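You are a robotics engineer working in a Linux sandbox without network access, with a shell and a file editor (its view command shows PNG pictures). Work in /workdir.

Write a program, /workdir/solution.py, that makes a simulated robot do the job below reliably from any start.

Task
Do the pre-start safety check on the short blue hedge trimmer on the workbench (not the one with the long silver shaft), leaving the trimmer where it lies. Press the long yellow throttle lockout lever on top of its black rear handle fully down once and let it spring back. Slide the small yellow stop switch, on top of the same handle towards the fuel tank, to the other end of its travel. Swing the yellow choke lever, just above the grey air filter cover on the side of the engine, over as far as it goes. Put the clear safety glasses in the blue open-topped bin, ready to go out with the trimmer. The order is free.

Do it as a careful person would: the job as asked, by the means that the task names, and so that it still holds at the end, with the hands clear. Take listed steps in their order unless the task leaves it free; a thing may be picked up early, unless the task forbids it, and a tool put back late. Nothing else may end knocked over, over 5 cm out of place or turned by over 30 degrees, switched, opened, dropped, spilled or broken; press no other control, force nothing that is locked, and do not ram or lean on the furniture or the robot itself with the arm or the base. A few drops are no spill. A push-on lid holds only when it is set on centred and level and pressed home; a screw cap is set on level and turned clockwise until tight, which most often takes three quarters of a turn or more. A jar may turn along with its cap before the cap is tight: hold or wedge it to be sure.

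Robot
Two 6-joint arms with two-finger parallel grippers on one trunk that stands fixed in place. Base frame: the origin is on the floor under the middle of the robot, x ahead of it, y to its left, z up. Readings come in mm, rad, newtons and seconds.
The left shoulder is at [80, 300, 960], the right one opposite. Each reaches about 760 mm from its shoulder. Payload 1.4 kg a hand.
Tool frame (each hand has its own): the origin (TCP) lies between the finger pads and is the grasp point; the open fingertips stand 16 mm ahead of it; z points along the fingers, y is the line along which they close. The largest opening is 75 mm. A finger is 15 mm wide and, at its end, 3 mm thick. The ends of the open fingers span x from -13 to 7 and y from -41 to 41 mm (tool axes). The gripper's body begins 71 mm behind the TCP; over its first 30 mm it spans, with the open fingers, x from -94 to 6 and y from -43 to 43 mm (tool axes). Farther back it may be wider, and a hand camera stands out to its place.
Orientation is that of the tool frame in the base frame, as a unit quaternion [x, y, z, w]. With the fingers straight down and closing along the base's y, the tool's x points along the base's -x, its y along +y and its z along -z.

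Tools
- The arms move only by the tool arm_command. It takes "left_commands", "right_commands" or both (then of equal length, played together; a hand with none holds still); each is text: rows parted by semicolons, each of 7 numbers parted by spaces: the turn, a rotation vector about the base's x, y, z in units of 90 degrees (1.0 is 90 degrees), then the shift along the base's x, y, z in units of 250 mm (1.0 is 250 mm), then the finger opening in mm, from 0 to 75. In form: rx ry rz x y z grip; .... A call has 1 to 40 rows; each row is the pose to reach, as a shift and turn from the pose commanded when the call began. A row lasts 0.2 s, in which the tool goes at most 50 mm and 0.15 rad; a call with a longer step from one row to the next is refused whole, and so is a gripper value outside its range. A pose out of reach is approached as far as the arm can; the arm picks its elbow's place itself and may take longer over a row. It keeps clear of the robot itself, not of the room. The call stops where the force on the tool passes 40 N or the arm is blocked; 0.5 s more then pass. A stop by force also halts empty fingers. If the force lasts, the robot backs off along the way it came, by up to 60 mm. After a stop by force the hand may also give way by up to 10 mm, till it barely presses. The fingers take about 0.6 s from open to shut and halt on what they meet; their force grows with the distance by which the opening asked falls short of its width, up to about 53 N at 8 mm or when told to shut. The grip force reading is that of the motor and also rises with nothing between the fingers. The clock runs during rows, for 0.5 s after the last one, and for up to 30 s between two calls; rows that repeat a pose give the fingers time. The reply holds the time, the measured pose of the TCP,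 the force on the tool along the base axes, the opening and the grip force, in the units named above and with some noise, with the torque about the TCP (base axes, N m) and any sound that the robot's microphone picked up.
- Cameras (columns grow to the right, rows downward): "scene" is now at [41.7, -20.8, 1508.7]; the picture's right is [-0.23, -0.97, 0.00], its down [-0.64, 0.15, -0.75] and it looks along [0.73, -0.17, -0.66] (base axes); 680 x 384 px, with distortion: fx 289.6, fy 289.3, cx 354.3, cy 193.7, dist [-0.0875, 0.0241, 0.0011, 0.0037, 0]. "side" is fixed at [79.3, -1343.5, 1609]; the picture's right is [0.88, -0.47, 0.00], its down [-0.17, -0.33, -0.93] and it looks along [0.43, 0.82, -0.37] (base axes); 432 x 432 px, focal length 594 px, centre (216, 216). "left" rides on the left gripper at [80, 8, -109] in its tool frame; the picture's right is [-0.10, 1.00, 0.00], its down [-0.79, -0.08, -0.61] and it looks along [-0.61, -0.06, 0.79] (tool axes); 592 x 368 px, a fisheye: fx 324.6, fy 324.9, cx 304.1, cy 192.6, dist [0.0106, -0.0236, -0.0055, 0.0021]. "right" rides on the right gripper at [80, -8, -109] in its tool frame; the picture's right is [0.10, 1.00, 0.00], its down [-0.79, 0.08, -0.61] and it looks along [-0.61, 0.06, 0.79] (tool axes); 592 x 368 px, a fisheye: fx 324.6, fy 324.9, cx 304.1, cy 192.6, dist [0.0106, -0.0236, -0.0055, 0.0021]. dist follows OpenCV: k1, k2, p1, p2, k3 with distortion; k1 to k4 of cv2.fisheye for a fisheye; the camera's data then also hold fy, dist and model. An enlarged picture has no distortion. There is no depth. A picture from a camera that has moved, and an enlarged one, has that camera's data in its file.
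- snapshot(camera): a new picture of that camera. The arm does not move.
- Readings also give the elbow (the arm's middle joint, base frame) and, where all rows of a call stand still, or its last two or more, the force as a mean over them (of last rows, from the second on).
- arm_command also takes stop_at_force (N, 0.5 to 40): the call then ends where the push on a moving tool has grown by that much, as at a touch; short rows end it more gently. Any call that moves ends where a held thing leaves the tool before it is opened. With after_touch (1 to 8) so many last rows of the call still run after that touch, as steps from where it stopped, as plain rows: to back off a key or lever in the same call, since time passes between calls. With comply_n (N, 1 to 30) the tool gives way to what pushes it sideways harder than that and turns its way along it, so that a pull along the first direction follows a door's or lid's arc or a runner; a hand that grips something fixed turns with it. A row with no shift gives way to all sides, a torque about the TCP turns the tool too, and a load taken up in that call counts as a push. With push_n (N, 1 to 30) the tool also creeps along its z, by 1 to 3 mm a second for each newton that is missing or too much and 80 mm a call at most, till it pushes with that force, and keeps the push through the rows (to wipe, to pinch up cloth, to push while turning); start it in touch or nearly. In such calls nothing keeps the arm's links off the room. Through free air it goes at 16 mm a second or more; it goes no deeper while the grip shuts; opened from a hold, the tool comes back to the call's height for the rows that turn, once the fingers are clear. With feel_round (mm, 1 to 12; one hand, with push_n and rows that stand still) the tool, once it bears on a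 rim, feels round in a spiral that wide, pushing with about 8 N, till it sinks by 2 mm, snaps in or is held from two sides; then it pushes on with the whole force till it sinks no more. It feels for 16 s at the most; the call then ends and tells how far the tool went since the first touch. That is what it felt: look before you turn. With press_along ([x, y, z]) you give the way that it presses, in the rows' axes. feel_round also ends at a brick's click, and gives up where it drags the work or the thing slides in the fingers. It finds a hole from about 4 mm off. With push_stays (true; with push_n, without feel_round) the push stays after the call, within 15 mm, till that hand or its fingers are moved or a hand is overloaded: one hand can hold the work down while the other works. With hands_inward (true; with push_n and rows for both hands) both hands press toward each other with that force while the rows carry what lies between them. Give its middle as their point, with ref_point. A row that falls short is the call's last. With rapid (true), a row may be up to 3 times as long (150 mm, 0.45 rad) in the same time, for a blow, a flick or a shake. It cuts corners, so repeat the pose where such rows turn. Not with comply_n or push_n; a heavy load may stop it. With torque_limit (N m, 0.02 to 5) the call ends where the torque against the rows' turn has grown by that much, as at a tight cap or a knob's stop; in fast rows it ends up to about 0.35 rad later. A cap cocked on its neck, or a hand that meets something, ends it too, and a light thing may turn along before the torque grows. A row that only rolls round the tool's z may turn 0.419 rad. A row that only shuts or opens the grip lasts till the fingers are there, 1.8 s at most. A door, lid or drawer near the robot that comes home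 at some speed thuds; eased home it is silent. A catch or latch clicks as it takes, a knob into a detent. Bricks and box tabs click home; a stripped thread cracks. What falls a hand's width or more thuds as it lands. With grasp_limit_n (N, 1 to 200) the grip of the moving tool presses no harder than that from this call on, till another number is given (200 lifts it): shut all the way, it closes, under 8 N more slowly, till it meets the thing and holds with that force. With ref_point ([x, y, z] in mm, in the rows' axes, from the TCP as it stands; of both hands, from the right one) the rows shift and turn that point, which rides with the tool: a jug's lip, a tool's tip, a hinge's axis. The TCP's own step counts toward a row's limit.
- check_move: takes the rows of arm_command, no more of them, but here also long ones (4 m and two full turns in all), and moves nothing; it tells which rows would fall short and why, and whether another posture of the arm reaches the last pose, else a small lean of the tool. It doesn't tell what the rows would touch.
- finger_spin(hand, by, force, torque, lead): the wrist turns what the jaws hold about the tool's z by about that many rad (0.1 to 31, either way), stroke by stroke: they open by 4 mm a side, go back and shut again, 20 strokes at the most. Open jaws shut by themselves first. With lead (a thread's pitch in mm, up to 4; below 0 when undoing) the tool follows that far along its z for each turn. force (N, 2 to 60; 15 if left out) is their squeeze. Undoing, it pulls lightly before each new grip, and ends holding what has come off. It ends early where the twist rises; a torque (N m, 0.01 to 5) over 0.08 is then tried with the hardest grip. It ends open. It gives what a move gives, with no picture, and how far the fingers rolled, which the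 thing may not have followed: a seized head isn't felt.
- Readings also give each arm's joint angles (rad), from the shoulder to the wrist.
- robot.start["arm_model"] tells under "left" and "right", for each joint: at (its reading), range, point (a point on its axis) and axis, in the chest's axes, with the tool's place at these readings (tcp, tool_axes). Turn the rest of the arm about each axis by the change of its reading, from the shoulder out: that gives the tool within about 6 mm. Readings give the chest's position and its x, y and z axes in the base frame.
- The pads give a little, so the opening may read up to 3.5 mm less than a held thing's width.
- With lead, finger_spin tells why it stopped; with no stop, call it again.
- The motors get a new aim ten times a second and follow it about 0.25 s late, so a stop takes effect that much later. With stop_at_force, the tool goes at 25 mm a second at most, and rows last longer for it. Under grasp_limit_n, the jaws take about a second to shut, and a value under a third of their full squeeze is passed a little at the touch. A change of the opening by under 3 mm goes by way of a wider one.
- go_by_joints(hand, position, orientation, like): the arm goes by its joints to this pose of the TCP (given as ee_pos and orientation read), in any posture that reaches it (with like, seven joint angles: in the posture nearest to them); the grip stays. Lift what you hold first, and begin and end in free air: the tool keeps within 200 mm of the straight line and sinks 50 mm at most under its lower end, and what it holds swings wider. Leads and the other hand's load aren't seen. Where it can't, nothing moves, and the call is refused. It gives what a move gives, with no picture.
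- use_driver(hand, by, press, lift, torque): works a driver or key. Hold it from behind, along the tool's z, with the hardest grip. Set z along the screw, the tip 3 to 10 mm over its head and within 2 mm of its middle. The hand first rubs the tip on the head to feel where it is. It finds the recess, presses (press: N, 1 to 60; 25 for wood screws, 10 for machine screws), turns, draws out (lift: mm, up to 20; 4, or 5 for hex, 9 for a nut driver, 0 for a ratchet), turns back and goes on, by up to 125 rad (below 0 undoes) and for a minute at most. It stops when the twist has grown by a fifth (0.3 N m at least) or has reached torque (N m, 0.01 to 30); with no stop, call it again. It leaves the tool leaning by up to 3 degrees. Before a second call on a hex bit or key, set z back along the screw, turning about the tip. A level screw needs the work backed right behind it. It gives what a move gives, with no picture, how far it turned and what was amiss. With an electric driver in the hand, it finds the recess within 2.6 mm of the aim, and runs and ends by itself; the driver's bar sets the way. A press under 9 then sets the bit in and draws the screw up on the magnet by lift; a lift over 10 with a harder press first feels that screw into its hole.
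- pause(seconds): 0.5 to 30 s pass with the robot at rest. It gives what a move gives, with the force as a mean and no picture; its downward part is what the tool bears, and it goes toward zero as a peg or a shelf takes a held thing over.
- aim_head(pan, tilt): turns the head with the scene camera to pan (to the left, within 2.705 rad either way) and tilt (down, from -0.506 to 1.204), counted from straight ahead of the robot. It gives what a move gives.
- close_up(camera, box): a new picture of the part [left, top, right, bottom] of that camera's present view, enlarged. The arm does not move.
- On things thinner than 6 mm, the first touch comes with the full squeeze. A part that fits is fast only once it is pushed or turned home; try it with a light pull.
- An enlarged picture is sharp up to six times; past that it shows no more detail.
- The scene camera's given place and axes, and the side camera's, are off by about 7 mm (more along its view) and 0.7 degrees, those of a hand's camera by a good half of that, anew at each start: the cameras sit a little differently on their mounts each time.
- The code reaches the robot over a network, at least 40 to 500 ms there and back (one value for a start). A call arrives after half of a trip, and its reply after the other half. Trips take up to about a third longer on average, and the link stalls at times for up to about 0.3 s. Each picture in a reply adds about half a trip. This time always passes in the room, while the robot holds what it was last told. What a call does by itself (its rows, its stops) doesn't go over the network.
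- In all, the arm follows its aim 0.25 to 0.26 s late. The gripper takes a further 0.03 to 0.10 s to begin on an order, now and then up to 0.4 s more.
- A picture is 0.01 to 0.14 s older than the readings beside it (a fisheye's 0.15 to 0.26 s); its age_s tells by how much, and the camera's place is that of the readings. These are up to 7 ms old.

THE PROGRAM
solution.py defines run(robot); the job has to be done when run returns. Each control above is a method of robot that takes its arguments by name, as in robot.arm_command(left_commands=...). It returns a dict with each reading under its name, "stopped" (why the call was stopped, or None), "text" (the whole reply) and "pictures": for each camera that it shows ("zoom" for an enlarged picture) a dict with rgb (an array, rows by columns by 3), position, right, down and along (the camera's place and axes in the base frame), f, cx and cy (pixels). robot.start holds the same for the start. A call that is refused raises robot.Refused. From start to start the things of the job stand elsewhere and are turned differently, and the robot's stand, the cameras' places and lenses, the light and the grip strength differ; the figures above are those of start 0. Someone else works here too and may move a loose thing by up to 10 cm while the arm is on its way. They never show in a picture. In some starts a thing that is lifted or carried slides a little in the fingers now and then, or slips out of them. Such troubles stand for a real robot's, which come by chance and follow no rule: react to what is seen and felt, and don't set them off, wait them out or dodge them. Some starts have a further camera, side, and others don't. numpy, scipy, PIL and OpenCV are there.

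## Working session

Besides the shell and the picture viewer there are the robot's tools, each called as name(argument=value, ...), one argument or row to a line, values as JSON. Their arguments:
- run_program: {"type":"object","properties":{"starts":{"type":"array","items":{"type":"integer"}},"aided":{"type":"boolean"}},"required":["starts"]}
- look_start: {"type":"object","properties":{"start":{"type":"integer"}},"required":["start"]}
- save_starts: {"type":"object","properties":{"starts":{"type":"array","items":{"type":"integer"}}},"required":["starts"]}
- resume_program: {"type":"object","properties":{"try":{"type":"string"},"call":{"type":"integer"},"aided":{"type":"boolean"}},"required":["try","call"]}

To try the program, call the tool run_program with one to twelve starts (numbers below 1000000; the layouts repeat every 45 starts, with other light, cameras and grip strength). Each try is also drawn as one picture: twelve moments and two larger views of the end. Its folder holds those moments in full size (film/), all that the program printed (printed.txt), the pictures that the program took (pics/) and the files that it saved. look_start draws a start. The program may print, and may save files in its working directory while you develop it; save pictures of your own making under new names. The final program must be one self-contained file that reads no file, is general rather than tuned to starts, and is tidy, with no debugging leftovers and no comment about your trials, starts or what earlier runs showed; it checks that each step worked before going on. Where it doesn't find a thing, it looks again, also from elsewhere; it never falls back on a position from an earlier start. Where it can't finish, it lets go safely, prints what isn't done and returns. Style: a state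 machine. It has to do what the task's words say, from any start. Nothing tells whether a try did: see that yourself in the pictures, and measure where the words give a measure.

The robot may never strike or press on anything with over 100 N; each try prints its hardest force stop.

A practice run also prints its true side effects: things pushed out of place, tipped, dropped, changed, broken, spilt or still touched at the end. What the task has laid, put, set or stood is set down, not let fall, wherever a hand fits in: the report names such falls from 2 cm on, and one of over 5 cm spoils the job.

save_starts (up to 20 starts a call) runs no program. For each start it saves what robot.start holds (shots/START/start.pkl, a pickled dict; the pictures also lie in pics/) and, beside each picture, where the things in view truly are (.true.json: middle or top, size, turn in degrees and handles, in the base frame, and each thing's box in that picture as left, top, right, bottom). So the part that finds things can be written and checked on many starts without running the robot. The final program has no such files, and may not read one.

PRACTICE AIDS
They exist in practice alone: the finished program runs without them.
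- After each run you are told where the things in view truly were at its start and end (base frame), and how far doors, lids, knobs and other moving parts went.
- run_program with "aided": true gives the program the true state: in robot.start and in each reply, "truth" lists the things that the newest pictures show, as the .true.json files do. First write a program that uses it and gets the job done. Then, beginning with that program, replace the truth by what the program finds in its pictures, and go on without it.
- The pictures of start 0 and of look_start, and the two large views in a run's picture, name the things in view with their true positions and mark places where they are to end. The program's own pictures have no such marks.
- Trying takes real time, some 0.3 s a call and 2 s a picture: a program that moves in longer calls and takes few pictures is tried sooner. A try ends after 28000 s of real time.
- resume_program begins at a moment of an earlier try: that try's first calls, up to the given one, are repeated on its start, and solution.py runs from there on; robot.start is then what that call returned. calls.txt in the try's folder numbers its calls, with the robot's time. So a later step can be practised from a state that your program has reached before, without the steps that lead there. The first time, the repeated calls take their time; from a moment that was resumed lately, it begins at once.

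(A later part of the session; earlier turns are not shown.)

```bash
cd /workdir; cat dev/src/20_trimmer.py dev/src/25_things.py dev/src/30_arm.py
```

```text
# ---------------------------------------------------------------- the trimmer
#
# Its frame: origin on the bench under the fuel cap, y towards the rear handle, x away from the
# air filter's side.

SCREWS = vec([-14.2, 211.3, 80.4, 3.8, 1], [-14.5, 191.4, 20.2, 3.8, 1], [-14.8, 91.0, 17.3, 2.6, 1],
             [-18.0, 31.8, 23.7, 4.6, 1], [-18.0, 3.3, 23.5, 4.6, 1], [-17.8, 48.0, 84.2, 2.6, 1],
             [-14.7, 103.4, 129.0, 2.4, 1], [-15.0, 86.0, 131.4, 3.6, 1], [-55.3, -163.8, 166.0, 3, -1],
             [-49.0, -172.6, 126.5, 3, -1], [-49.5, -173.1, 57.5, 3, -1], [-55.6, -53.6, 145.7, 3, -1])
HANDLE_TOP = vec([62, 145], [85, 141.5], [100, 138], [118, 134], [150, 125.5], [170, 117])
LEVER_FLANK = np.linspace([-5, 141, 132], [-5, 160, 127], 12)
SWITCH_TRAVEL = 11 * unit(vec(0, -0.99, 0.15))
CHOKE_PIVOT, CHOKE_TRAVEL = vec(-58, -117, 145.3), 45.0
ENGINE = vec(-55, 55, -186, -30, 30, 181)
TRIMMER_BOXES = vec(ENGINE, [-45, 45, -135, -35, 0, 200], [-62, 15, -62, 8, 190, 212],
                    [-100, -55, -166, -84, 0, 140], [-112, -100, -135, -113, 90, 118],
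                    [-48, 48, -40, 48, 0, 130], [-24, 24, -24, 24, 0, 152], [-16, 16, 45, 70, 0, 145],
                    [-16, 16, 70, 170, 0, 120], [-16, 16, 170, 225, 0, 115],
                    [-125, 125, -262, -205, 0, 212], [-70, 70, -310, -170, 0, 160])


def prism(profile, half_width):
    return vec(*[[x, y, z] for y, z in profile for x in (-half_width, half_width)])


def column(plan, low, high):
    return vec(*[[x, y, z] for x, y in plan for z in (low, high)])


def handle_top(y):
    return np.interp(y, *HANDLE_TOP.T)


COVER = column([(side * x, y) for side in (-1, 1) for x, y in
                [(33.5, -30.2), (53.8, -50.4), (53.8, -173.8), (42.4, -184.5)]], 160.2, 178.8)
PARTS = {    # the corners of each part's core and the radius by which it is rounded
    "cap": (column([turn("z", a)[:2, 0] * 22.6 for a in range(0, 360, 10)], 131.5, 150.5), 0.8),
    "knob": (box_corners([-105.2, -124.0, 103.7], [3.3, 1.2, 11], -30), 2.5),
    "trigger": (prism([(114.1, 93.4), (112.1, 84.5), (108.9, 76.5), (87.2, 96.7)], 4.3), 1.5),
    "lever": (prism([(117.3, 133), (140.3, 133.4), (151.6, 131.4), (160.2, 128.4), (163, 125.5),
                     (164.7, 116.2)], 3.5), 2.0),
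    "switch": (box_corners([0, 79.9, 145], [4.4, 3.0, 2.2], -8.6), 1.3),
    "choke": (box_corners([-62.3, -130.7, 145.3], [10.7, 13.5, 3.6]), 1.3),
}


def part_corners(name, state):
    """The corners of a part in the trimmer's frame after this share of its travel."""
    corners = PARTS[name][0]
    if name == "choke":
        swung = (corners - CHOKE_PIVOT) @ turn("z", CHOKE_TRAVEL * state) + CHOKE_PIVOT
        return np.minimum(swung, [-56.5, np.inf, np.inf])    # the rest lies inside the engine
    return corners + SWITCH_TRAVEL * state


def part_cues(view, pose, name, state, reach):
    radius = PARTS[name][1]
    points, normals = outline(view, pose, part_corners(name, state))
    heights = points[:, 2]
    clear = {"trigger": heights < 92, "choke": heights > 145, "knob": heights > 0,
             "cap": ~behind_boxes(pose.local(view.eye), points - [0, 3, 0], ENGINE[None])
             }.get(name, heights + radius > handle_top(points[:, 1]) + 2)
    return line_cues(view, pose, points[clear], normals[clear], view.yellow_edges, reach, radius)


def cover_cues(view, pose, reach):
    """The two ends and the near lower edge of the engine's blue cover."""
    points, normals = outline(view, pose, COVER, 3)
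    ends = (points[:, 2] > 161) & (points[:, 2] < 177)
    lower = grid_of([-53.8], np.arange(-170, -52, 6), [160.2])
    points = np.vstack([points[ends], lower])
    normals = np.vstack([normals[ends], across(view, pose, lower, vec(0, 1, 0))])
    return line_cues(view, pose, points, normals, view.blue_edges, reach, 1.5)


def trimmer_cues(states):
    """The cues of the fixed parts and of the controls whose states are given."""
    def find(view, pose, reach):
        parts = {"cap": 0, "knob": 0, "trigger": 0, "lever": 0, **states}
        return np.vstack([disc_cues(view, pose, SCREWS, reach), cover_cues(view, pose, reach)]
                         + [part_cues(view, pose, name, state, reach) for name, state in parts.items()])
    return find


def trimmer_marks(view, softness):
    yellow = vec([-22, 0, 141], [-18, 12, 141], [-18, -10, 141], [-108, -120, 111], [-108, -124, 104],
                 [-108, -128, 97], [-73, -123, 147], [-73, -136, 147], [-5, 140, 132], [-5, 153, 129],
                 [-5, 76, 146], [-5, 104, 88])
    black = vec([-14, 72, 120], [-14, 95, 116], [-14, 125, 120], [-14, 150, 104], [-14, 175, 97],
                [-14, 203, 62], [-14, 191, 38], [-14, 150, 20], [-14, 110, 20], [-14, 60, 24], [-14, 58, 90])
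    blue = grid_of([-55], np.linspace(-140, -55, 6), [164, 175])
    return [(blur(yellowness(view.rgb), softness), yellow), (blur(darkness(view.rgb), softness), black),
            (blur(blueness(view.rgb), softness), blue)]


# ---------------------------------------------------------------- the glasses
#
# Their frame: origin on the bench under the middle of the folded glasses, x along them, y towards
# the temples.

def curve(count, *knots):
    """Points along a smooth curve through the knots, each followed by its tangent."""
    spline, along = CubicSpline(np.linspace(0, 1, len(knots)), knots), np.linspace(0.02, 0.98, count)
    return np.c_[spline(along), unit(spline(along, 1))]


def mirrored(*knots):
    return np.vstack([vec(*knots[:0:-1]) * [-1, 1, 1], knots])


BROW = curve(27, *mirrored([0, -18.9, 41.8], [26.6, -16.1, 41.9], [49, -5.4, 42], [68, 11.9, 42.1]))
NOSE = curve(7, *mirrored([0, -16.4, 26.1], [5.4, -16.2, 23.1], [10, -15.9, 13.3], [12.1, -15.5, 7]))
TEMPLES = np.vstack([curve(8, [-66, 28.7, 34.1], [-22, 30.6, 33.4]), curve(7, [62, 21.9, 33.9], [22, 23.2, 33.1])])
TEMPLE_ENDS = np.vstack([curve(12, [-19, 30.7, 33], [2, 30.8, 29.5], [24, 31.3, 20], [41, 32.2, 6.1]),
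                         curve(12, [19, 23.2, 33], [-2, 24.5, 29.5], [-24, 25.7, 20.3], [-41, 25.8, 6.8])])
WHITE_PARTS = np.vstack([BROW, NOSE, TEMPLES])
GLASSES_LINES = np.vstack([WHITE_PARTS, TEMPLE_ENDS])[:, :3]
LENS_FOOT = np.c_[BROW[::2, :2], np.interp(np.abs(BROW[::2, 0]), [0, 15, 35, 55, 68], [20, 2, 0, 6, 20])]
BEHIND_LENS = np.vstack([TEMPLES[::2, :3], TEMPLE_ENDS[1::2, :3], box_corners([0, 16, 31], [71, 5, 10])])
GLASSES = np.vstack([BROW[::2, :3], LENS_FOOT, BEHIND_LENS])
GLASSES_MIDDLE = vec(0, 3, 25)


def ridges(view, scale):
    """How much each pixel looks like a thin white line and like a thin black one."""
    disc = cv2.getStructuringElement(cv2.MORPH_ELLIPSE, (2 * int(5 * scale + 1) + 1,) * 2)
    white = cv2.morphologyEx(np.log(view.rgb.min(-1) + 10), cv2.MORPH_TOPHAT, disc)
    black = cv2.morphologyEx(np.log(view.rgb.max(-1) + 10), cv2.MORPH_BLACKHAT, disc)
    return 8 * blur(white, scale), 3 * blur(black, 1.3 * scale)


def glasses_marks(images, softness):
    white, black = (blur(cv2.dilate(ramp(image, 1, 3.5), np.ones((int(2 * softness) | 1,) * 2)), softness / 2)
                    for image in images)
    white, black = (image - blur(image, 5 * softness) for image in (white, black))
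    return [(white, BROW[1::3, :3]), (white, TEMPLES[::2, :3]), (black, TEMPLE_ENDS[1::2, :3])]


def glasses_cues(images):
    def find(view, pose, reach):
        return np.vstack([line_cues(view, pose, parts[:, :3], across(view, pose, parts[:, :3], parts[:, 3:]),
                                    functools.partial(sample, image), reach, weight=1)
                          for image, parts in zip(images, (WHITE_PARTS, TEMPLE_ENDS))])
    return find


# ---------------------------------------------------------------- the bin
#
# Its frame: origin on the bench under its middle, y away from its low end.

def bin_edges(x, front, back, top, low, corner):
    """Points along the bin's outer edges: place, tangent and the radius of the rounding there."""
    a, b, c = x - corner, front + corner, back - corner
    edges = [([-a, back, z], [a, back, z], 0) for z in (0, top)] + [([-a, front, z], [a, front, z], 0) for z in (0, low)]
    for side in (-1, 1):
        edges += [([side * x, b, z], [side * x, c, z], 0) for z in (0, top)]
        edges += [([side * a, y, 0], [side * a, y, top], corner) for y in (b, c)]
    return vec(*[[*point, *unit(np.subtract(end, start)), radius] for start, end, radius in edges
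                 for point in np.linspace(start, end, 12)[1:-1]])


BIN_EDGES = bin_edges(73.6, -117, 117, 123.8, 64.5, 6)
BIN_FLOOR = 3.0
BIN_WALLS = vec([-74, -70, -117, 117, 0, 124], [70, 74, -117, 117, 0, 124], [-74, 74, 113, 117, 0, 124],
                [-74, 74, -117, -113, 0, 65], [-74, -63, -117, -113, 0, 124], [63, 74, -117, -113, 0, 124],
                [-74, 74, 106, 117, 98, 118])
BIN_BOXES = np.vstack([BIN_WALLS, [-74, 74, -117, 117, 0, BIN_FLOOR]])
BIN_BLOCK = vec([-75, 75, -118, 118, 0, 125])
BIN_LABEL = vec([-53, 53, -119, -117, 29, 54])
BIN_MIDDLE = vec(0, 0, 62)
BIN_INSIDE = grid_of(span(50, 25), span(90, 30), [25])


def bin_marks(view, pose, blue, spacing):
    """Where the bin should look blue from here, and where, round it and on its label, it should not."""
    eye = pose.local(view.eye)
    points = grid_of(span(190, spacing), span(190, spacing), [0]) @ view.facing(pose(BIN_MIDDLE))
    points = pose.local(pose(BIN_MIDDLE) + points[norm(points) < 190])
    beyond = eye + 4 * (points - eye)
    inside = behind_boxes(eye, beyond, BIN_BOXES) & ~(behind_boxes(eye, beyond, BIN_LABEL) & (eye[1] < BIN_LABEL[0, 2]))
    return [(blue, points[inside]), (1 - blue, points[~inside])]


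def bin_outline(view, pose):
    """The points of the bin's edges that show against the room, and their outward directions there."""
    eye, (points, tangents, radii) = pose.local(view.eye), np.split(BIN_EDGES, [3, 6], 1)
    aside = unit(np.cross(tangents, points - eye))
    left, right = (behind_boxes(eye, eye + 4 * (points + side * aside * (radii + 6) - eye), BIN_BOXES)
                   for side in (-1, 1))
    outward = aside * np.where(left, 1, -1)[:, None]
    return (points + outward * radii)[left != right], outward[left != right]


def bin_cues(view, pose, reach):
    points, outward = bin_outline(view, pose)
    normals = unit(view.project(pose(points + outward)) - view.project(pose(points)))
    return line_cues(view, pose, points, normals, view.blue_edges, reach, weight=1)


# ---------------------------------------------------------------- arms
#
# A posture is six joint angles in degrees: swing, shoulder, elbow, wrist pitch, wrist yaw, roll.

LIMITS = vec([-145, 145], [-60, 115], [22, 172], [-85, 85], [-85, 85], [-115, 115])
SHOULDER, UPPER_ARM, FOREARM, WRIST_LINK = vec(20, 0, 0), vec(0, 0, 264), vec(-60, 0, 245), vec(0, 0, 74)
WRIST = vec(-44, 0, -166.3)    # where the last two joints meet, in the tool frame
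TIP = vec(6, 0, 16)            # the lower corner of the shut fingertips, in the tool frame
HAND_CAMERA = vec(80, 0, -109)
PLAY = vec(0.13, 0.4, 0.32, 0.32, 0.24, 0.2)    # how far each joint trails its aim through friction
FOLDED, TUCKED, RAISED = (-17, 83, 79, 0, 0), (-38, 142, 0, 0, 0), (-17, 83, -5, 0, 0)


def at_tip(axes, tip):
    return Pose(axes, tip - axes @ TIP)


def hand_spheres(gap):
    """The hand as spheres [x, y, z, radius] in the tool frame."""
    finger = [(13, [1], 3), (0, [3, -9], 3), (-15, [1, -12, -24], 5),
              (-35, [-4, -25, -45], 10), (-58, [-8, -35, -60, -80], 15)]
    spheres = [[x, side * (gap / 2 + half), z, half]
               for z, xs, half in finger for x in xs for side in (-1, 1)]
    spheres += [[x, y, -86, 20] for x in (-78, -44, -10) for y in (-32, 0, 32)]
    spheres += [[-44, 0, z, 36] for z in (-120, -145, -166)]
    spheres += [[80, 0, -112, 26], [45, 0, -118, 14], [15, 0, -118, 14]]
    return np.array(spheres, float)


def between(a, b, share):
    return Pose(rotation(rotvec_of(b.R @ a.R.T) * share) @ a.R, a.p + (b.p - a.p) * share)


def rows_needed(a, b, step):
    return max(norm(b.p - a.p) / step, norm(rotvec_of(b.R @ a.R.T)) / min(0.115, step / 150))


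class Arm:
    """One arm with its gripper and camera; poses are given as the readings give them."""

    def __init__(self, robot, side):
        self.robot, self.side = robot, side
        outward = 1 if side == "left" else -1
        self.base = robot.start["chest position"] + vec(60, 300 * outward, 0)
        self.rests = [(70 * outward, *FOLDED), (-30 * outward, *TUCKED), (105 * outward, *FOLDED)]
        self.camera_shift = None
        self.lead = np.zeros(6)
        self.read(robot.start)
        self.grip = float(np.clip(self.gap, 0, 75))
        self.aim, self.trail = self.pose, []    # the pose as commanded, and earlier ones to go back by

    def forward(self, q):
        """The tool's pose in this posture, and the places of the elbow and the two wrist joints."""
        q = np.moveaxis(q, -1, 0)
        plane = turn("z", q[0])
        pitches = plane @ turn("y", np.cumsum(q[1:4], 0))
        links = [axes @ link for axes, link in zip(pitches, (UPPER_ARM, FOREARM, WRIST_LINK))]
        joints = self.base + plane @ SHOULDER + np.cumsum(links, 0)
        axes = pitches[-1] @ turn("x", q[4]) @ turn("z", q[5])
        return Pose(axes, joints[-1] - axes @ WRIST), joints

    def posture_at(self, pose):
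        """The posture that puts the tool there, whatever the joints' limits; NaN if too far."""
        wrist = pose(WRIST) - self.base
        back = turn("z", -bearing(wrist))
        axes = back @ pose.R
        pitch = (bearing(axes[..., ::-2, 2]) + 60) % 360 - 60
        yaw, roll = -np.degrees(np.arcsin(np.clip(axes[..., 1, 2], -1, 1))), bearing(axes[..., 1, 1::-1])
        end = apply(back, wrist) - SHOULDER - turn("y", pitch) @ WRIST_LINK
        a, b, c = norm(UPPER_ARM), norm(FOREARM), norm(end)
        cosine = (c * c - a * a - b * b) / (2 * a * b)
        bend = np.arccos(np.where(np.abs(cosine) < 1, cosine, np.nan))
        shoulder = bearing(end[..., ::-2]) - np.degrees(np.arctan2(b * np.sin(bend), a + b * np.cos(bend)))
        elbow = np.degrees(bend) - bearing(FOREARM[::-2])
        return np.stack([bearing(wrist), shoulder, elbow, pitch - shoulder - elbow, yaw, roll], -1)

    def ease(self, pose):
        """How many degrees the tightest joint has to spare there; below zero if out of reach."""
        q = self.posture_at(pose)
        return np.nan_to_num(np.minimum(q - LIMITS[:, 0], LIMITS[:, 1] - q).min(-1), nan=-90)

    def raised(self, pose, height):
        """The pose after the shoulder alone has lifted the fingertips by about `height` mm."""
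        angle = np.degrees(height / norm((pose(TIP) - self.base)[..., :2]))
        return self.forward(self.posture_at(pose) - angle[..., None] * np.eye(6)[1])[0]

    def pointing_at(self, point):
        """The pose that brings the fingertips nearest to the point by the wrist alone."""
        q, wrist = self.posture_at(self.pose), np.eye(6)[3:5]
        slope = np.stack([self.forward(q + e)[0](TIP) - self.pose(TIP) for e in wrist], 1)
        return self.forward(q + np.linalg.lstsq(slope, point - self.pose(TIP), rcond=None)[0] @ wrist)[0]

    def spheres(self, pose, gap):
        """The hand and forearm as centres in the base frame and radii."""
        hand = hand_spheres(gap)
        elbow, end, wrist = self.forward(self.posture_at(pose))[1]
        forearm = np.stack([*np.linspace(wrist, end, 3), *np.linspace(end, elbow, 6)[1:]], -2)
        return np.concatenate([pose(hand[:, :3]), forearm], -2), np.r_[hand[:, 3], np.full(8, 38)]

    def read(self, reply):
        own = {key[len(self.side) + 1:]: value for key, value in reply.items()
               if key.startswith(self.side + "_")}
        self.pose = Pose(Rotation.from_quat(own["orientation"]).as_matrix(), own["ee_pos"])
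        self.force = np.array(own["wrist_force"], float)  #DEV
        self.gap = own["finger_gap"]

    def lead_on(self, poses):
        """The poses with each joint led a little in the way that it turns, to make up for friction."""
        aims, first, q = [], self.lead, self.posture_at(self.pose)
        for pose in poses:
            q, before = self.posture_at(pose), q
            if np.isfinite(q - before).all():
                play = PLAY + vec(0, 0.6, 0, 0, 0, 0) * max(0, np.sin(np.radians(q[1])))
                self.lead = np.clip(self.lead + 3 * (q - before), -play, play)
                pose = self.forward(q + self.lead - first)[0]
            aims.append(pose)
        return aims

    def play(self, poses, grip=None, **options):
        """Runs the poses as rows."""
        self.grip = self.grip if grip is None else grip
        origin, poses = self.pose, self.lead_on(poses)
        for first in range(0, len(poses), 40):
            part = poses[first:first + 40]
            rows = [np.r_[rotvec_of(pose.R @ origin.R.T) / (np.pi / 2), (pose.p - origin.p) / 250,
                          self.grip] for pose in part]
            text = "; ".join(" ".join(f"{value:.5f}" for value in row) for row in rows)
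            reply = self.robot.arm_command(**{self.side + "_commands": text}, **options)
            self.read(reply)
            self.reply = reply  #DEV
            if "out of reach" in reply["text"] or reply["stopped"]: note("  !!", reply["stopped"], [l for l in reply["text"].split("\n") if "out of reach" in l])  #DEV
            if "sound" in reply["text"].lower(): note("  ~~", [l for l in reply["text"].split("\n") if "sound" in l.lower()])  #DEV
            if reply["stopped"]:
                self.aim = self.pose
                raise Trouble(f"the {self.side} arm was stopped: {reply['stopped']}")
            self.aim = Pose(part[-1].R @ origin.R.T @ self.aim.R, self.aim.p + part[-1].p - origin.p)
            origin = part[-1]

    def move(self, *goals, step=35, hold=0, **options):
        """Straight through the goals, at most `step` mm a row."""
        poses = [self.pose]
        for goal in goals:
            if not np.isfinite(goal.p).all():
                raise Trouble(f"the place is out of the {self.side} arm's reach")
            start = poses[-1]
            count = max(1, int(np.ceil(rows_needed(start, goal, step))))
            poses += [between(start, goal, (i + 1) / count) for i in range(count)]
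        self.play(poses[1:] + poses[-1:] * hold, **options)

    def set_fingers(self, grip, force=200):
        self.move(self.pose, grip=grip, hold=3, grasp_limit_n=force)

    def mark(self):
        """Notes this pose as a step on the way out of a tight place."""
        if not self.trail:
            self.aim = self.pose
        self.trail.append(self.aim)

    def retrace(self):
        """Goes back through the noted poses, which also takes off any push that has built up."""
        if self.trail:
            way, self.trail, self.pose = self.trail[::-1], [], self.aim
            self.move(*way, step=12)

    def path(self, *postures):
        """The tool's poses on the way through the postures, evenly by the joints."""
        q = [self.posture_at(self.pose)]
        for goal in np.array(postures, float):
            coarse = self.forward(np.linspace(q[-1], goal, 9))[0]
            count = 8 * max(rows_needed(coarse[i], coarse[i + 1], 38) for i in range(8))
            q += list(np.linspace(q[-1], goal, int(np.ceil(count - 1e-3)) + 1)[1:])
        return self.forward(np.array(q[1:] or q))[0]

    def look(self):
        """A picture from the hand's camera, with the part that the hand covers marked blind."""
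        reply = self.robot.snapshot(camera=self.side)
        LAST["truth"] = reply.get("truth", [])  #DEV
        view = View(reply["pictures"][self.side])
        view.eye = view.eye + self.pose.R @ self.camera_shift
        mask_hand(view, self.pose, self.gap)
        return view


def mask_hand(view, tool, gap):
    finger = vec([7, 0, 16], [-5, 0, 16], [7, 3, 16], [7, 11, -15], [7, 0, -50], [7, 30, -50],
                 [-75, 0, -50], [-75, 30, -50])
    parts = [(finger + [0, gap / 2, 0]) * [1, side, 1] for side in (-1, 1)]
    parts.append(box_corners([-44, 0, -80], [50, 24 + gap / 2, 10]))
    for corners in parts:
        hull = cv2.convexHull(view.project(tool(corners)).round().astype(np.int32))
        cv2.fillConvexPoly(view.blind, hull, 1)
        cv2.polylines(view.blind, [hull], True, 1, 8)


def camera_shift(view, tool, gap):
    """How far the hand's camera sits off its given place, judged by the two open fingertips."""
    shade, rows, sides = np.log(view.rgb[..., 1] + 10), [], []
    size = int(9 * view.pixels_per_mm(tool.p))
    for side in (-1, 1):
        underside = (vec([6, 0, 16], [6, 2, 16], [7, 10, -20], [7, 0, -20]) + [0, gap / 2, 0]) * [1, side, 1]
        corners = view.project(tool(underside))
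        apex = corners[:2].mean(0)
        pattern = np.full((2 * size + 1, 2 * size + 1), 255, np.uint8)
        cv2.fillConvexPoly(pattern, (16 * (corners - apex + size)).astype(np.int32), 0, cv2.LINE_AA, 4)
        around = span(2.2 * size, 1)
        patch = cv2.getRectSubPix(shade, (len(around), len(around)), apex.tolist())
        scores = cv2.matchTemplate(patch, pattern.astype(np.float32), cv2.TM_CCOEFF_NORMED)
        peak = peak_of(scores)
        if peak is None or scores.max() < 0.6:
            return None
        ray = view.rays(apex + peak - (len(scores) - 1) / 2)[0] @ tool.R
        rows.append(np.eye(3) - np.outer(ray, ray))
        sides.append(rows[-1] @ (underside[:2].mean(0) - tool.local(view.eye)))
    return np.linalg.lstsq(np.vstack(rows), np.concatenate(sides), rcond=None)[0]


class Head:
    def __init__(self, robot):
        self.robot = robot
        self.view = View(robot.start["pictures"]["scene"])

    def face(self, point):
        """Turns to the point and returns the whole view."""
        direction = unit(point - self.view.eye)
        self.robot.aim_head(pan=float(np.radians(bearing(direction))), tilt=min(1.2, float(np.arcsin(-direction[2]))))
        self.view = View(self.robot.snapshot(camera="scene")["pictures"]["scene"])
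        return self.view

    def zoom(self, point, width):
        """An enlarged picture, about `width` mm wide, round the point."""
        size = self.view.size
        if not self.view.shows(self.view.project(point), size[1] / 4):
            self.face(point)
        half = size * min(0.49, width * self.view.pixels_per_mm(point) / size[0] / 2)
        middle = np.clip(self.view.project(point), half, size - half)
        box = np.r_[middle - half, middle + half].astype(int).tolist()
        reply = self.robot.close_up(camera="scene", box=box)
        LAST["truth"] = reply.get("truth", [])  #DEV
        return View(reply["pictures"]["zoom"])
```

```bash
cd /workdir; cat dev/src/35_find.py dev/src/38_plan.py dev/src/39_controls.py
```

```text
# ---------------------------------------------------------------- finding and following things
#
# `search` finds a thing anew in a picture and has the head check it closely; `track` follows it in
# a picture from a hand. Both tell whether they recognised it.

def grounded(view, pose, points):
    """The pose moved along the line of sight till the lowest of its points is on the bench."""
    ray = pose(points.mean(0)) - view.eye
    return pose.shifted(ray * (BENCH_Z - pose(points)[:, 2].min()) / ray[2])


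def share_seen(view, pose, points, agreeing):
    return len(agreeing) / max(30, view.shows(view.project(pose(points))).sum())


class Trimmer:
    name, boxes = "trimmer", TRIMMER_BOXES

    def __init__(self):
        self.pose = None
        self.states = {"switch": 0.0, "choke": 0.0}

    @staticmethod
    def guess(view):
        places = grid_of(span(1000, 12), span(1000, 12), [BENCH_Z])
        places = places[(norm(places[:, :2]) < 1000) & (places[:, 0] > 200) & view.shows(view.project(places))]
        return search_bench(view, trimmer_marks(view, 2), Pose(np.eye(3), np.zeros(3)), places, span(60, 10), 12)[0]

    def search(self, view, head):
        before, self.pose = self.pose, self.guess(view)
        close = head.zoom(self.pose([0, 0, 100]), 600)
        if not self.track(close, vec(0, 0, 100), 16, unsure=("switch", "choke")):
            self.pose = before
            return False
        self.states.update({name: self.state_of(close, name) for name in ("switch", "choke")})
        self.pose = grounded(close, self.pose, np.zeros((1, 3)))
        return True

    def track(self, view, target, reach=0, unsure=()):
        cues = trimmer_cues({name: state for name, state in self.states.items() if name not in unsure})
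        pivot = self.pose(target)
        fits = [refine(view, self.pose, cues, reaches, pivot, slack)
                for reaches, slack in (((3, 2, 2), (2, 0.7)), ((7, 4, 2, 2), (4, 1.5)))]
        if reach:
            marks = trimmer_marks(view, 3 * view.pixels_per_mm(pivot))
            for depth in span(reach, 15):
                shifts = grid_of(span(reach, 4), span(reach, 4), [depth]) @ view.axes
                guess = best_match(view, marks, self.pose, shifts)[0]
                fits.append(refine(view, guess, cues, (8, 5, 3, 2), pivot, (15, 4 if reach > 20 else 1.5)))
        pose, agreeing = max(fits, key=lambda fit: fit[1][:, 6].sum())
        found = agreeing[:, 6].sum() > max(20, 0.55 * cues(view, pose, 4)[:, 6].sum())
        log(self, view, pose, f"{agreeing[:, 6].sum():.0f}/{cues(view, pose, 4)[:, 6].sum():.0f}", found, target=target, reach=reach, unsure=unsure)  #DEV
        if found:
            self.pose = pose
        return found

    def state_of(self, view, name):
        """The share of its travel at which the control covers the yellow in the picture best."""
        (corners, radius), yellow = PARTS[name], (yellowness(view.rgb) - 0.2) * (1 - view.blind)

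        def covered(state):
            return (view.silhouette(self.pose(part_corners(name, state)), radius) * yellow).sum()

        note(f"   {name} {max(np.linspace(0, 1.2, 49), key=covered):.2f}", " ".join(f"{covered(s) / view.pixels_per_mm(self.pose(corners[0])) ** 2:.0f}" for s in np.linspace(0, 1.2, 7)))  #DEV
        return max(np.linspace(0, 1, 41), key=covered)

    def lever_shows(self, view):
        """How much of the lever stands out over the handle, from 0 to 1."""
        return sample(yellowness(view.rgb), view.project(self.pose(LEVER_FLANK))).mean()


class Bin:
    name, boxes = "bin", BIN_BOXES

    def __init__(self):
        self.pose = None

    @staticmethod
    def guess(view):
        """Tries the bin's shape on each large blue patch within reach."""
        blue = blueness(view.rgb)
        _, _, stats, middles = cv2.connectedComponentsWithStats((blue > 0.5).astype(np.uint8))
        fits, shifts = [(None, 0.75)], grid_of(span(60, 12), span(60, 12), [0])
        for area, middle in zip(stats[1:, cv2.CC_STAT_AREA], middles[1:]):
            place = view.on_level(middle, BENCH_Z + BIN_MIDDLE[2])[0]
            if area > 9000 * view.pixels_per_mm(place) ** 2 and norm(place[:2]) < 1200:
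                poses = [Pose(turn("z", yaw), place - BIN_MIDDLE) for yaw in range(0, 360, 12)]
                fits += [best_match(view, bin_marks(view, pose, blue, 14), pose, shifts) for pose in poses]
        return max(fits, key=lambda fit: fit[1])[0]

    @staticmethod
    def fit(view, pose, reaches, slack):
        for _ in range(2):
            pose, agreeing = refine(view, pose, bin_cues, reaches, pose(BIN_MIDDLE), slack)
        return pose, share_seen(view, pose, bin_outline(view, pose)[0], agreeing)

    def search(self, view, head):
        guess = self.guess(view)
        if guess is None:
            return False
        close = head.zoom(guess(BIN_MIDDLE), 520)
        pose, share = max((self.fit(close, guess.turned(turn("z", flip), guess.p), (25, 12, 6, 3), (15, 1.5))
                           for flip in (0, 180)), key=lambda fit: fit[1])
        log(self, close, pose, f"{share:.2f}", share > 0.55)  #DEV
        if share > 0.55:
            self.pose = grounded(close, pose, np.zeros((1, 3)))
        return share > 0.55

    def track(self, view, target, reach=0):
        pose, share = self.fit(view, self.pose, *(((30, 15, 7, 3), (15, 3)) if reach else ((10, 6, 3), (4, 1))))
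        log(self, view, pose, f"{share:.2f}", share > 0.45, reach=reach)  #DEV
        if share > 0.45:
            self.pose = pose
        return share > 0.45

    def holds(self, point):
        return box_distance(self.pose.local(point), BIN_BLOCK) < 0

    def floor_seen(self, eye):
        """How much of the space just over the floor can be seen from there."""
        return 1 - behind_boxes(self.pose.local(eye), BIN_INSIDE, BIN_WALLS).mean()

    def shows_contents(self, view):
        """Whether something pale lies inside, against the blue of the walls and the floor."""
        pixels = grid_of(*(np.arange(0, size, 2.0) for size in view.size))
        eye, rays = self.pose.local(view.eye), view.rays(pixels) @ self.pose.R
        inside = (behind_boxes(eye, eye + 900 * rays, vec([-62, 62, -105, 100, 0, 50]))
                  & ~behind_boxes(eye, eye + 900 * rays, BIN_LABEL + [-6, 6, -4, 0, -6, 6]))
        pale = inside & view.shows(pixels) & (sample(blueness(view.rgb), pixels) < 0.3)
        note("  pale", round(4 * pale.sum() / view.pixels_per_mm(self.pose.p) ** 2), round(self.floor_seen(view.eye), 2))  #DEV
        return 4 * pale.sum() > 150 * view.pixels_per_mm(self.pose.p) ** 2


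class Glasses:
    name, boxes = "glasses", vec([-73, 73, -21, 34, 0, 44])

    def __init__(self):
        self.pose = None

    @staticmethod
    def fit(view, guesses, shifts, yaws, slack):
        """Searches round each guess and fits the likeliest; returns the best pose and the share that agrees."""
        scale = np.median([view.pixels_per_mm(guess(GLASSES_MIDDLE)) for guess in guesses])
        images = ridges(view, scale)
        soft, sharp, fits = glasses_marks(images, 4 * scale), glasses_marks(images, 1.5 * scale), []
        matches = [best_match(view, soft, guess, shifts, yaws) for guess in guesses]
        for pose, _ in sorted(matches, key=lambda match: -match[1])[:8]:
            nudges = grid_of(span(7, 1.4), span(7, 1.4), [0]) @ view.facing(pose.p)
            pose = best_match(view, sharp, pose, nudges, span(6, 2))[0]
            pose, agreeing = refine(view, pose, glasses_cues(images), (6, 4, 3, 2), pose(GLASSES_MIDDLE), slack)
            fits.append((pose, share_seen(view, pose, GLASSES_LINES, agreeing)))
        return max(fits, key=lambda fit: fit[1])

    def search(self, view, head):
        places = grid_of(span(1100, 90), span(1100, 90), [BENCH_Z])
        places = places[(norm(places[:, :2]) < 1100) & view.shows(view.project(places + GLASSES_MIDDLE), -30)]
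        pose, share = self.fit(view, [Pose(np.eye(3), place) for place in places],
                               grid_of(span(45, 6), span(45, 6), [0]), range(0, 360, 8), (8, 2))
        log(self, view, pose, f"{share:.2f}", share > 0.5)  #DEV
        if share > 0.5:
            view = head.zoom(pose(GLASSES_MIDDLE), 300)
            pose, share = self.fit(view, [pose], grid_of(span(12, 3), span(12, 3), [0]), span(8, 4), (8, 2))
            log(self, view, pose, f"{share:.2f}", share > 0.6)  #DEV
        if share > 0.6:
            self.pose = grounded(view, pose, GLASSES)
        return share > 0.6

    def track(self, view, target, reach=0):
        images = ridges(view, view.pixels_per_mm(self.pose(GLASSES_MIDDLE)))
        pose, agreeing = refine(view, self.pose, glasses_cues(images), (7, 4, 2.5, 2), self.pose(target), (4, 2))
        fits = [(pose, share_seen(view, pose, GLASSES_LINES, agreeing))]
        if reach:
            axes = view.facing(self.pose(GLASSES_MIDDLE))
            fits.append(self.fit(view, [self.pose.shifted(depth * axes[2]) for depth in span(reach, 10)],
                                 grid_of(span(reach, 3), span(reach, 3), [0]) @ axes, span(8, 4), (10, 4)))
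        pose, share = max(fits, key=lambda fit: fit[1])
        log(self, view, pose, f"{share:.2f}", share > 0.5, target=target, reach=reach)  #DEV
        if share > 0.5:
            self.pose = pose
        return share > 0.5

    def track_held(self, view, tool):
        """Follows the glasses in the fingers, where they may have slid or swung."""
        if self.track(view, self.pose.local(tool.p)):
            return True
        swung = [self.pose.turned(rotation(np.radians(angle) * tool.R[:, 1]), tool.p) for angle in span(70, 7)]
        pose, share = self.fit(view, swung, grid_of(span(18, 3), span(3, 3), span(18, 3)) @ tool.R.T, (0,), (8, 6))
        log(self, view, pose, f"held {share:.2f}", share > 0.5)  #DEV
        if share > 0.5:
            self.pose = pose
        return share > 0.5


# ---------------------------------------------------------------- planning the glasses' way
#
# A "room" is a list of (pose, boxes) to keep clear of. A "load" is the glasses' pose in the tool frame.

GROUND = vec([-2000, 2000, -2000, 2000, -500, 0])
BENCH = Pose(np.eye(3), BENCH_Z * UP), GROUND
PINCH_GAP, RELEASE_GAP, EMPTY_GAP = 24, 16, 1.2
LIFTS = (0, 25, 55, 90, 130)    # the heights at which the way into the bin is checked


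def clearance(room, centres, radii):
    gaps = [(box_distance(place.local(centres), boxes) - radii).min(-1) for place, boxes in room]
    return np.nan_to_num(np.min(gaps, 0), nan=-100)


def shortfall(value, needed, liked):
    """A cost that is mild below what is liked and steep below what is needed."""
    return 0.6 * np.maximum(liked - value, 0) + 20 * np.maximum(needed - value, 0)


def pinches():
    """Ways to pinch the lens across its brow, as poses of the hand in the glasses' frame."""
    for x, flip, dip in itertools.product((0, -30, 30, -45, 45, -54, 54), (0, 180), range(30, 151, 15)):
        point, tangent = np.split(BROW[np.abs(BROW[:, 0] - x).argmin()], 2)
        hand = Pose(tool_axes(bearing(tangent) + flip, dip), [*point[:2], 34])
        spheres = np.vstack([hand_spheres(gap) - [0, 0, back, 0] for gap in (3, PINCH_GAP) for back in (0, 7, 20)])
        if (norm(hand.local(BEHIND_LENS)[:, None] - spheres[:, :3]) - spheres[:, 3]).min() > 3.5:
            yield hand


def hand_cost(arm, room, poses):
    """How tight it is for the arm to come down to these poses."""
    gaps = [clearance(room, *arm.spheres(arm.raised(poses, height), RELEASE_GAP)) for height in LIFTS]
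    return shortfall(np.min(gaps, 0), 6, 14) + shortfall(arm.ease(poses), 5, 10)


def load_cost(hands, load):
    """How far the glasses would drop from hands at these poses in the bin's frame, and how tight they fit."""
    points = hands(load(GLASSES))
    low = points[..., 2].min(-1) - BIN_FLOOR
    fall = hands(load(GLASSES_MIDDLE))[..., 2] - GLASSES_MIDDLE[2] - BIN_FLOOR
    inside = (vec(70, 110) - np.abs(points[..., :2]).max(-2)).min(-1)
    return np.maximum(fall, 0) + 0.5 * np.abs(low - 2) + shortfall(low, 0, 0) + shortfall(inside, 5, 12)


def placing_cost(arm, room, bin_pose, hands, load):
    poses = bin_pose @ hands
    walls = [clearance([(bin_pose, BIN_WALLS)], arm.raised(poses, height)(load(GLASSES)), 2) for height in LIFTS[1:]]
    return hand_cost(arm, room, poses) + np.nan_to_num(load_cost(hands, load)) + shortfall(np.min(walls, 0), 3, 8)


def hands_in_bin(arm, room, bin_pose, rng):
    """A random choice of the poses that the hand can take in or just over the bin, and their costs."""
    count = 50000
    axes = turn("z", bearing(bin_pose.p - arm.base) - bin_pose.yaw)
    for axis, low, high in (("y", 90, 195), ("x", -55, 55), ("z", -110, 110)):
        axes = axes @ turn(axis, rng.uniform(low, high, count))
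    hands = at_tip(axes, rng.uniform([-62, -110, 12], [62, 105, 135], (count, 3)))
    hands = hands[arm.ease(bin_pose @ hands) > 4][:9000]
    hands = hands[clearance(room, *arm.spheres(bin_pose @ hands, RELEASE_GAP)) > 3][:2500]
    return hands, hand_cost(arm, room, bin_pose @ hands)


def improve_placing(arm, room, bin_pose, hand, load, rng, sizes=np.geomspace(1, 0.12, 12)):
    """Nudges the hand's pose in the bin towards the gentlest release; returns it and its cost."""
    for size in sizes:
        noise = np.vstack([np.zeros(6), rng.normal(size=(120, 6)) * size])
        tries = at_tip(Rotation.from_rotvec(0.15 * noise[:, :3]).as_matrix() @ hand.R, hand(TIP) + 12 * noise[:, 3:])
        costs = placing_cost(arm, room, bin_pose, tries, load)
        hand = tries[costs.argmin()]
    return hand, costs.min()


def pinch_cost(arm, room, glasses, hand):
    """How tight it is to come to this pose in the glasses' frame and to lift them from there."""
    way = [glasses @ hand.backed(distance) for distance in (0, 25, 50, 75)]
    ease = min(arm.ease(pose) for pose in way)
    if ease < 0:
        return np.inf
    way += [arm.raised(way[0], height) for height in LIFTS[1:3]]
    gap = min(clearance(room, *arm.spheres(pose, PINCH_GAP)) for pose in way)
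    return shortfall(gap, 6, 12) + shortfall(ease, 4, 10) + 0.08 * abs(hand.p[0])


def plan_transfer(arm, room, glasses, bin_pose, rng):
    """Chooses a pinch together with a release. Returns the hand's pose in the glasses' frame, the
    load that it gives, and the hand's pose in the bin's frame."""
    hands, tightness = hands_in_bin(arm, room, bin_pose, rng)
    options = []
    for pinch in pinches() if len(tightness) else ():
        leans = {lean: pinch.turned(rotation(np.radians(lean) * unit(np.cross(UP, (glasses @ pinch).R[:, 1])) @ glasses.R), pinch.p)
                 for lean in (0, 10, -10, 20, -20, 30, -30)}
        cost, lean = min((pinch_cost(arm, room, glasses, hand) + 0.6 * abs(lean), lean) for lean, hand in leans.items())
        if cost < 50:
            costs = tightness + load_cost(hands, pinch.inverse())
            options.append((cost + costs.min(), cost, leans[lean], pinch.inverse(), hands[costs.argmin()]))
    plans = []
    for _, cost, hand, load, release in sorted(options, key=lambda option: option[0])[:6]:
        release, more = improve_placing(arm, room, bin_pose, release, load, rng)
        plans.append((cost + more, hand, load, release))
    if not plans:
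        raise Trouble("there is no way to take the glasses to the bin")
    best = min(plans, key=lambda plan: plan[0])
    note("plan", len(tightness), len(options), [round(p[0]) for p in plans], describe(arm, room, glasses, bin_pose, *best[1:]))  #DEV
    return best[1:]


# ---------------------------------------------------------------- the ways to the controls
#
# A route lists poses of the hand in the trimmer's frame, each with the tolerance to which it is to
# be met; the first one is in free air. `skew` turns the hand away from square for an easier reach.

LEVER_GAP, SWITCH_GAP, CHOKE_GAP = 62, 42, 75
RIGHT_TIP, CHOKE_HEIGHT = TIP - [0, CHOKE_GAP / 2, 0], 144
HANDLE_GAP = 34    # with the fingers shut on the handle and the lever down


def lever_route(skew):
    """The open fingers go over and under the handle, behind the trigger, to squeeze the lever down."""
    up = vec(0, 0.326, 0.946)
    axes = rotation(np.radians(skew) * up) @ tool_axes(0, 0, 71)
    end = Pose(axes, vec(3, 151, 133.3) - 21.5 * up).backed(16)
    return [(end.backed(70), None), (end.backed(30), vec(3, 2, 2)), (end, vec(2, 2, 2))]


def switch_route(skew):
    """One finger comes down behind the switch and one before the handle's end, to draw the two together."""
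    axes = tool_axes(skew, 12, 15)
    over = at_tip(axes, vec(3, 72, 152))
    return [(over.shifted(turn("z", skew) @ [-63, 0, 8]), None), (over, vec(2, 2, 2)),
            (at_tip(axes, vec(3, 71.5, 139)), vec(2, 2, 1.5))]


def choke_route(skew):
    """The right finger alone slips in between the lever's end and the plug lead."""
    axes = tool_axes(skew + 3, 15)
    steps = [([-135, -144, 172], None), ([-97, -146, 154], vec(6, 3, 3)),
             ([-82, -147.3, 146.5], vec(3.5, 1, 1.5)), ([-65.5, -147.6, CHOKE_HEIGHT], vec(2, 2, 1.5))]
    return [(Pose(axes, tip - axes @ RIGHT_TIP), tolerance) for tip, tolerance in steps]


ROUTES = {"lever": (lever_route, (0, -8, 8, -16, 16)), "switch": (switch_route, (0, -8, 8, -16, 16)),
          "choke": (choke_route, (0, -6, 8, 16))}
```

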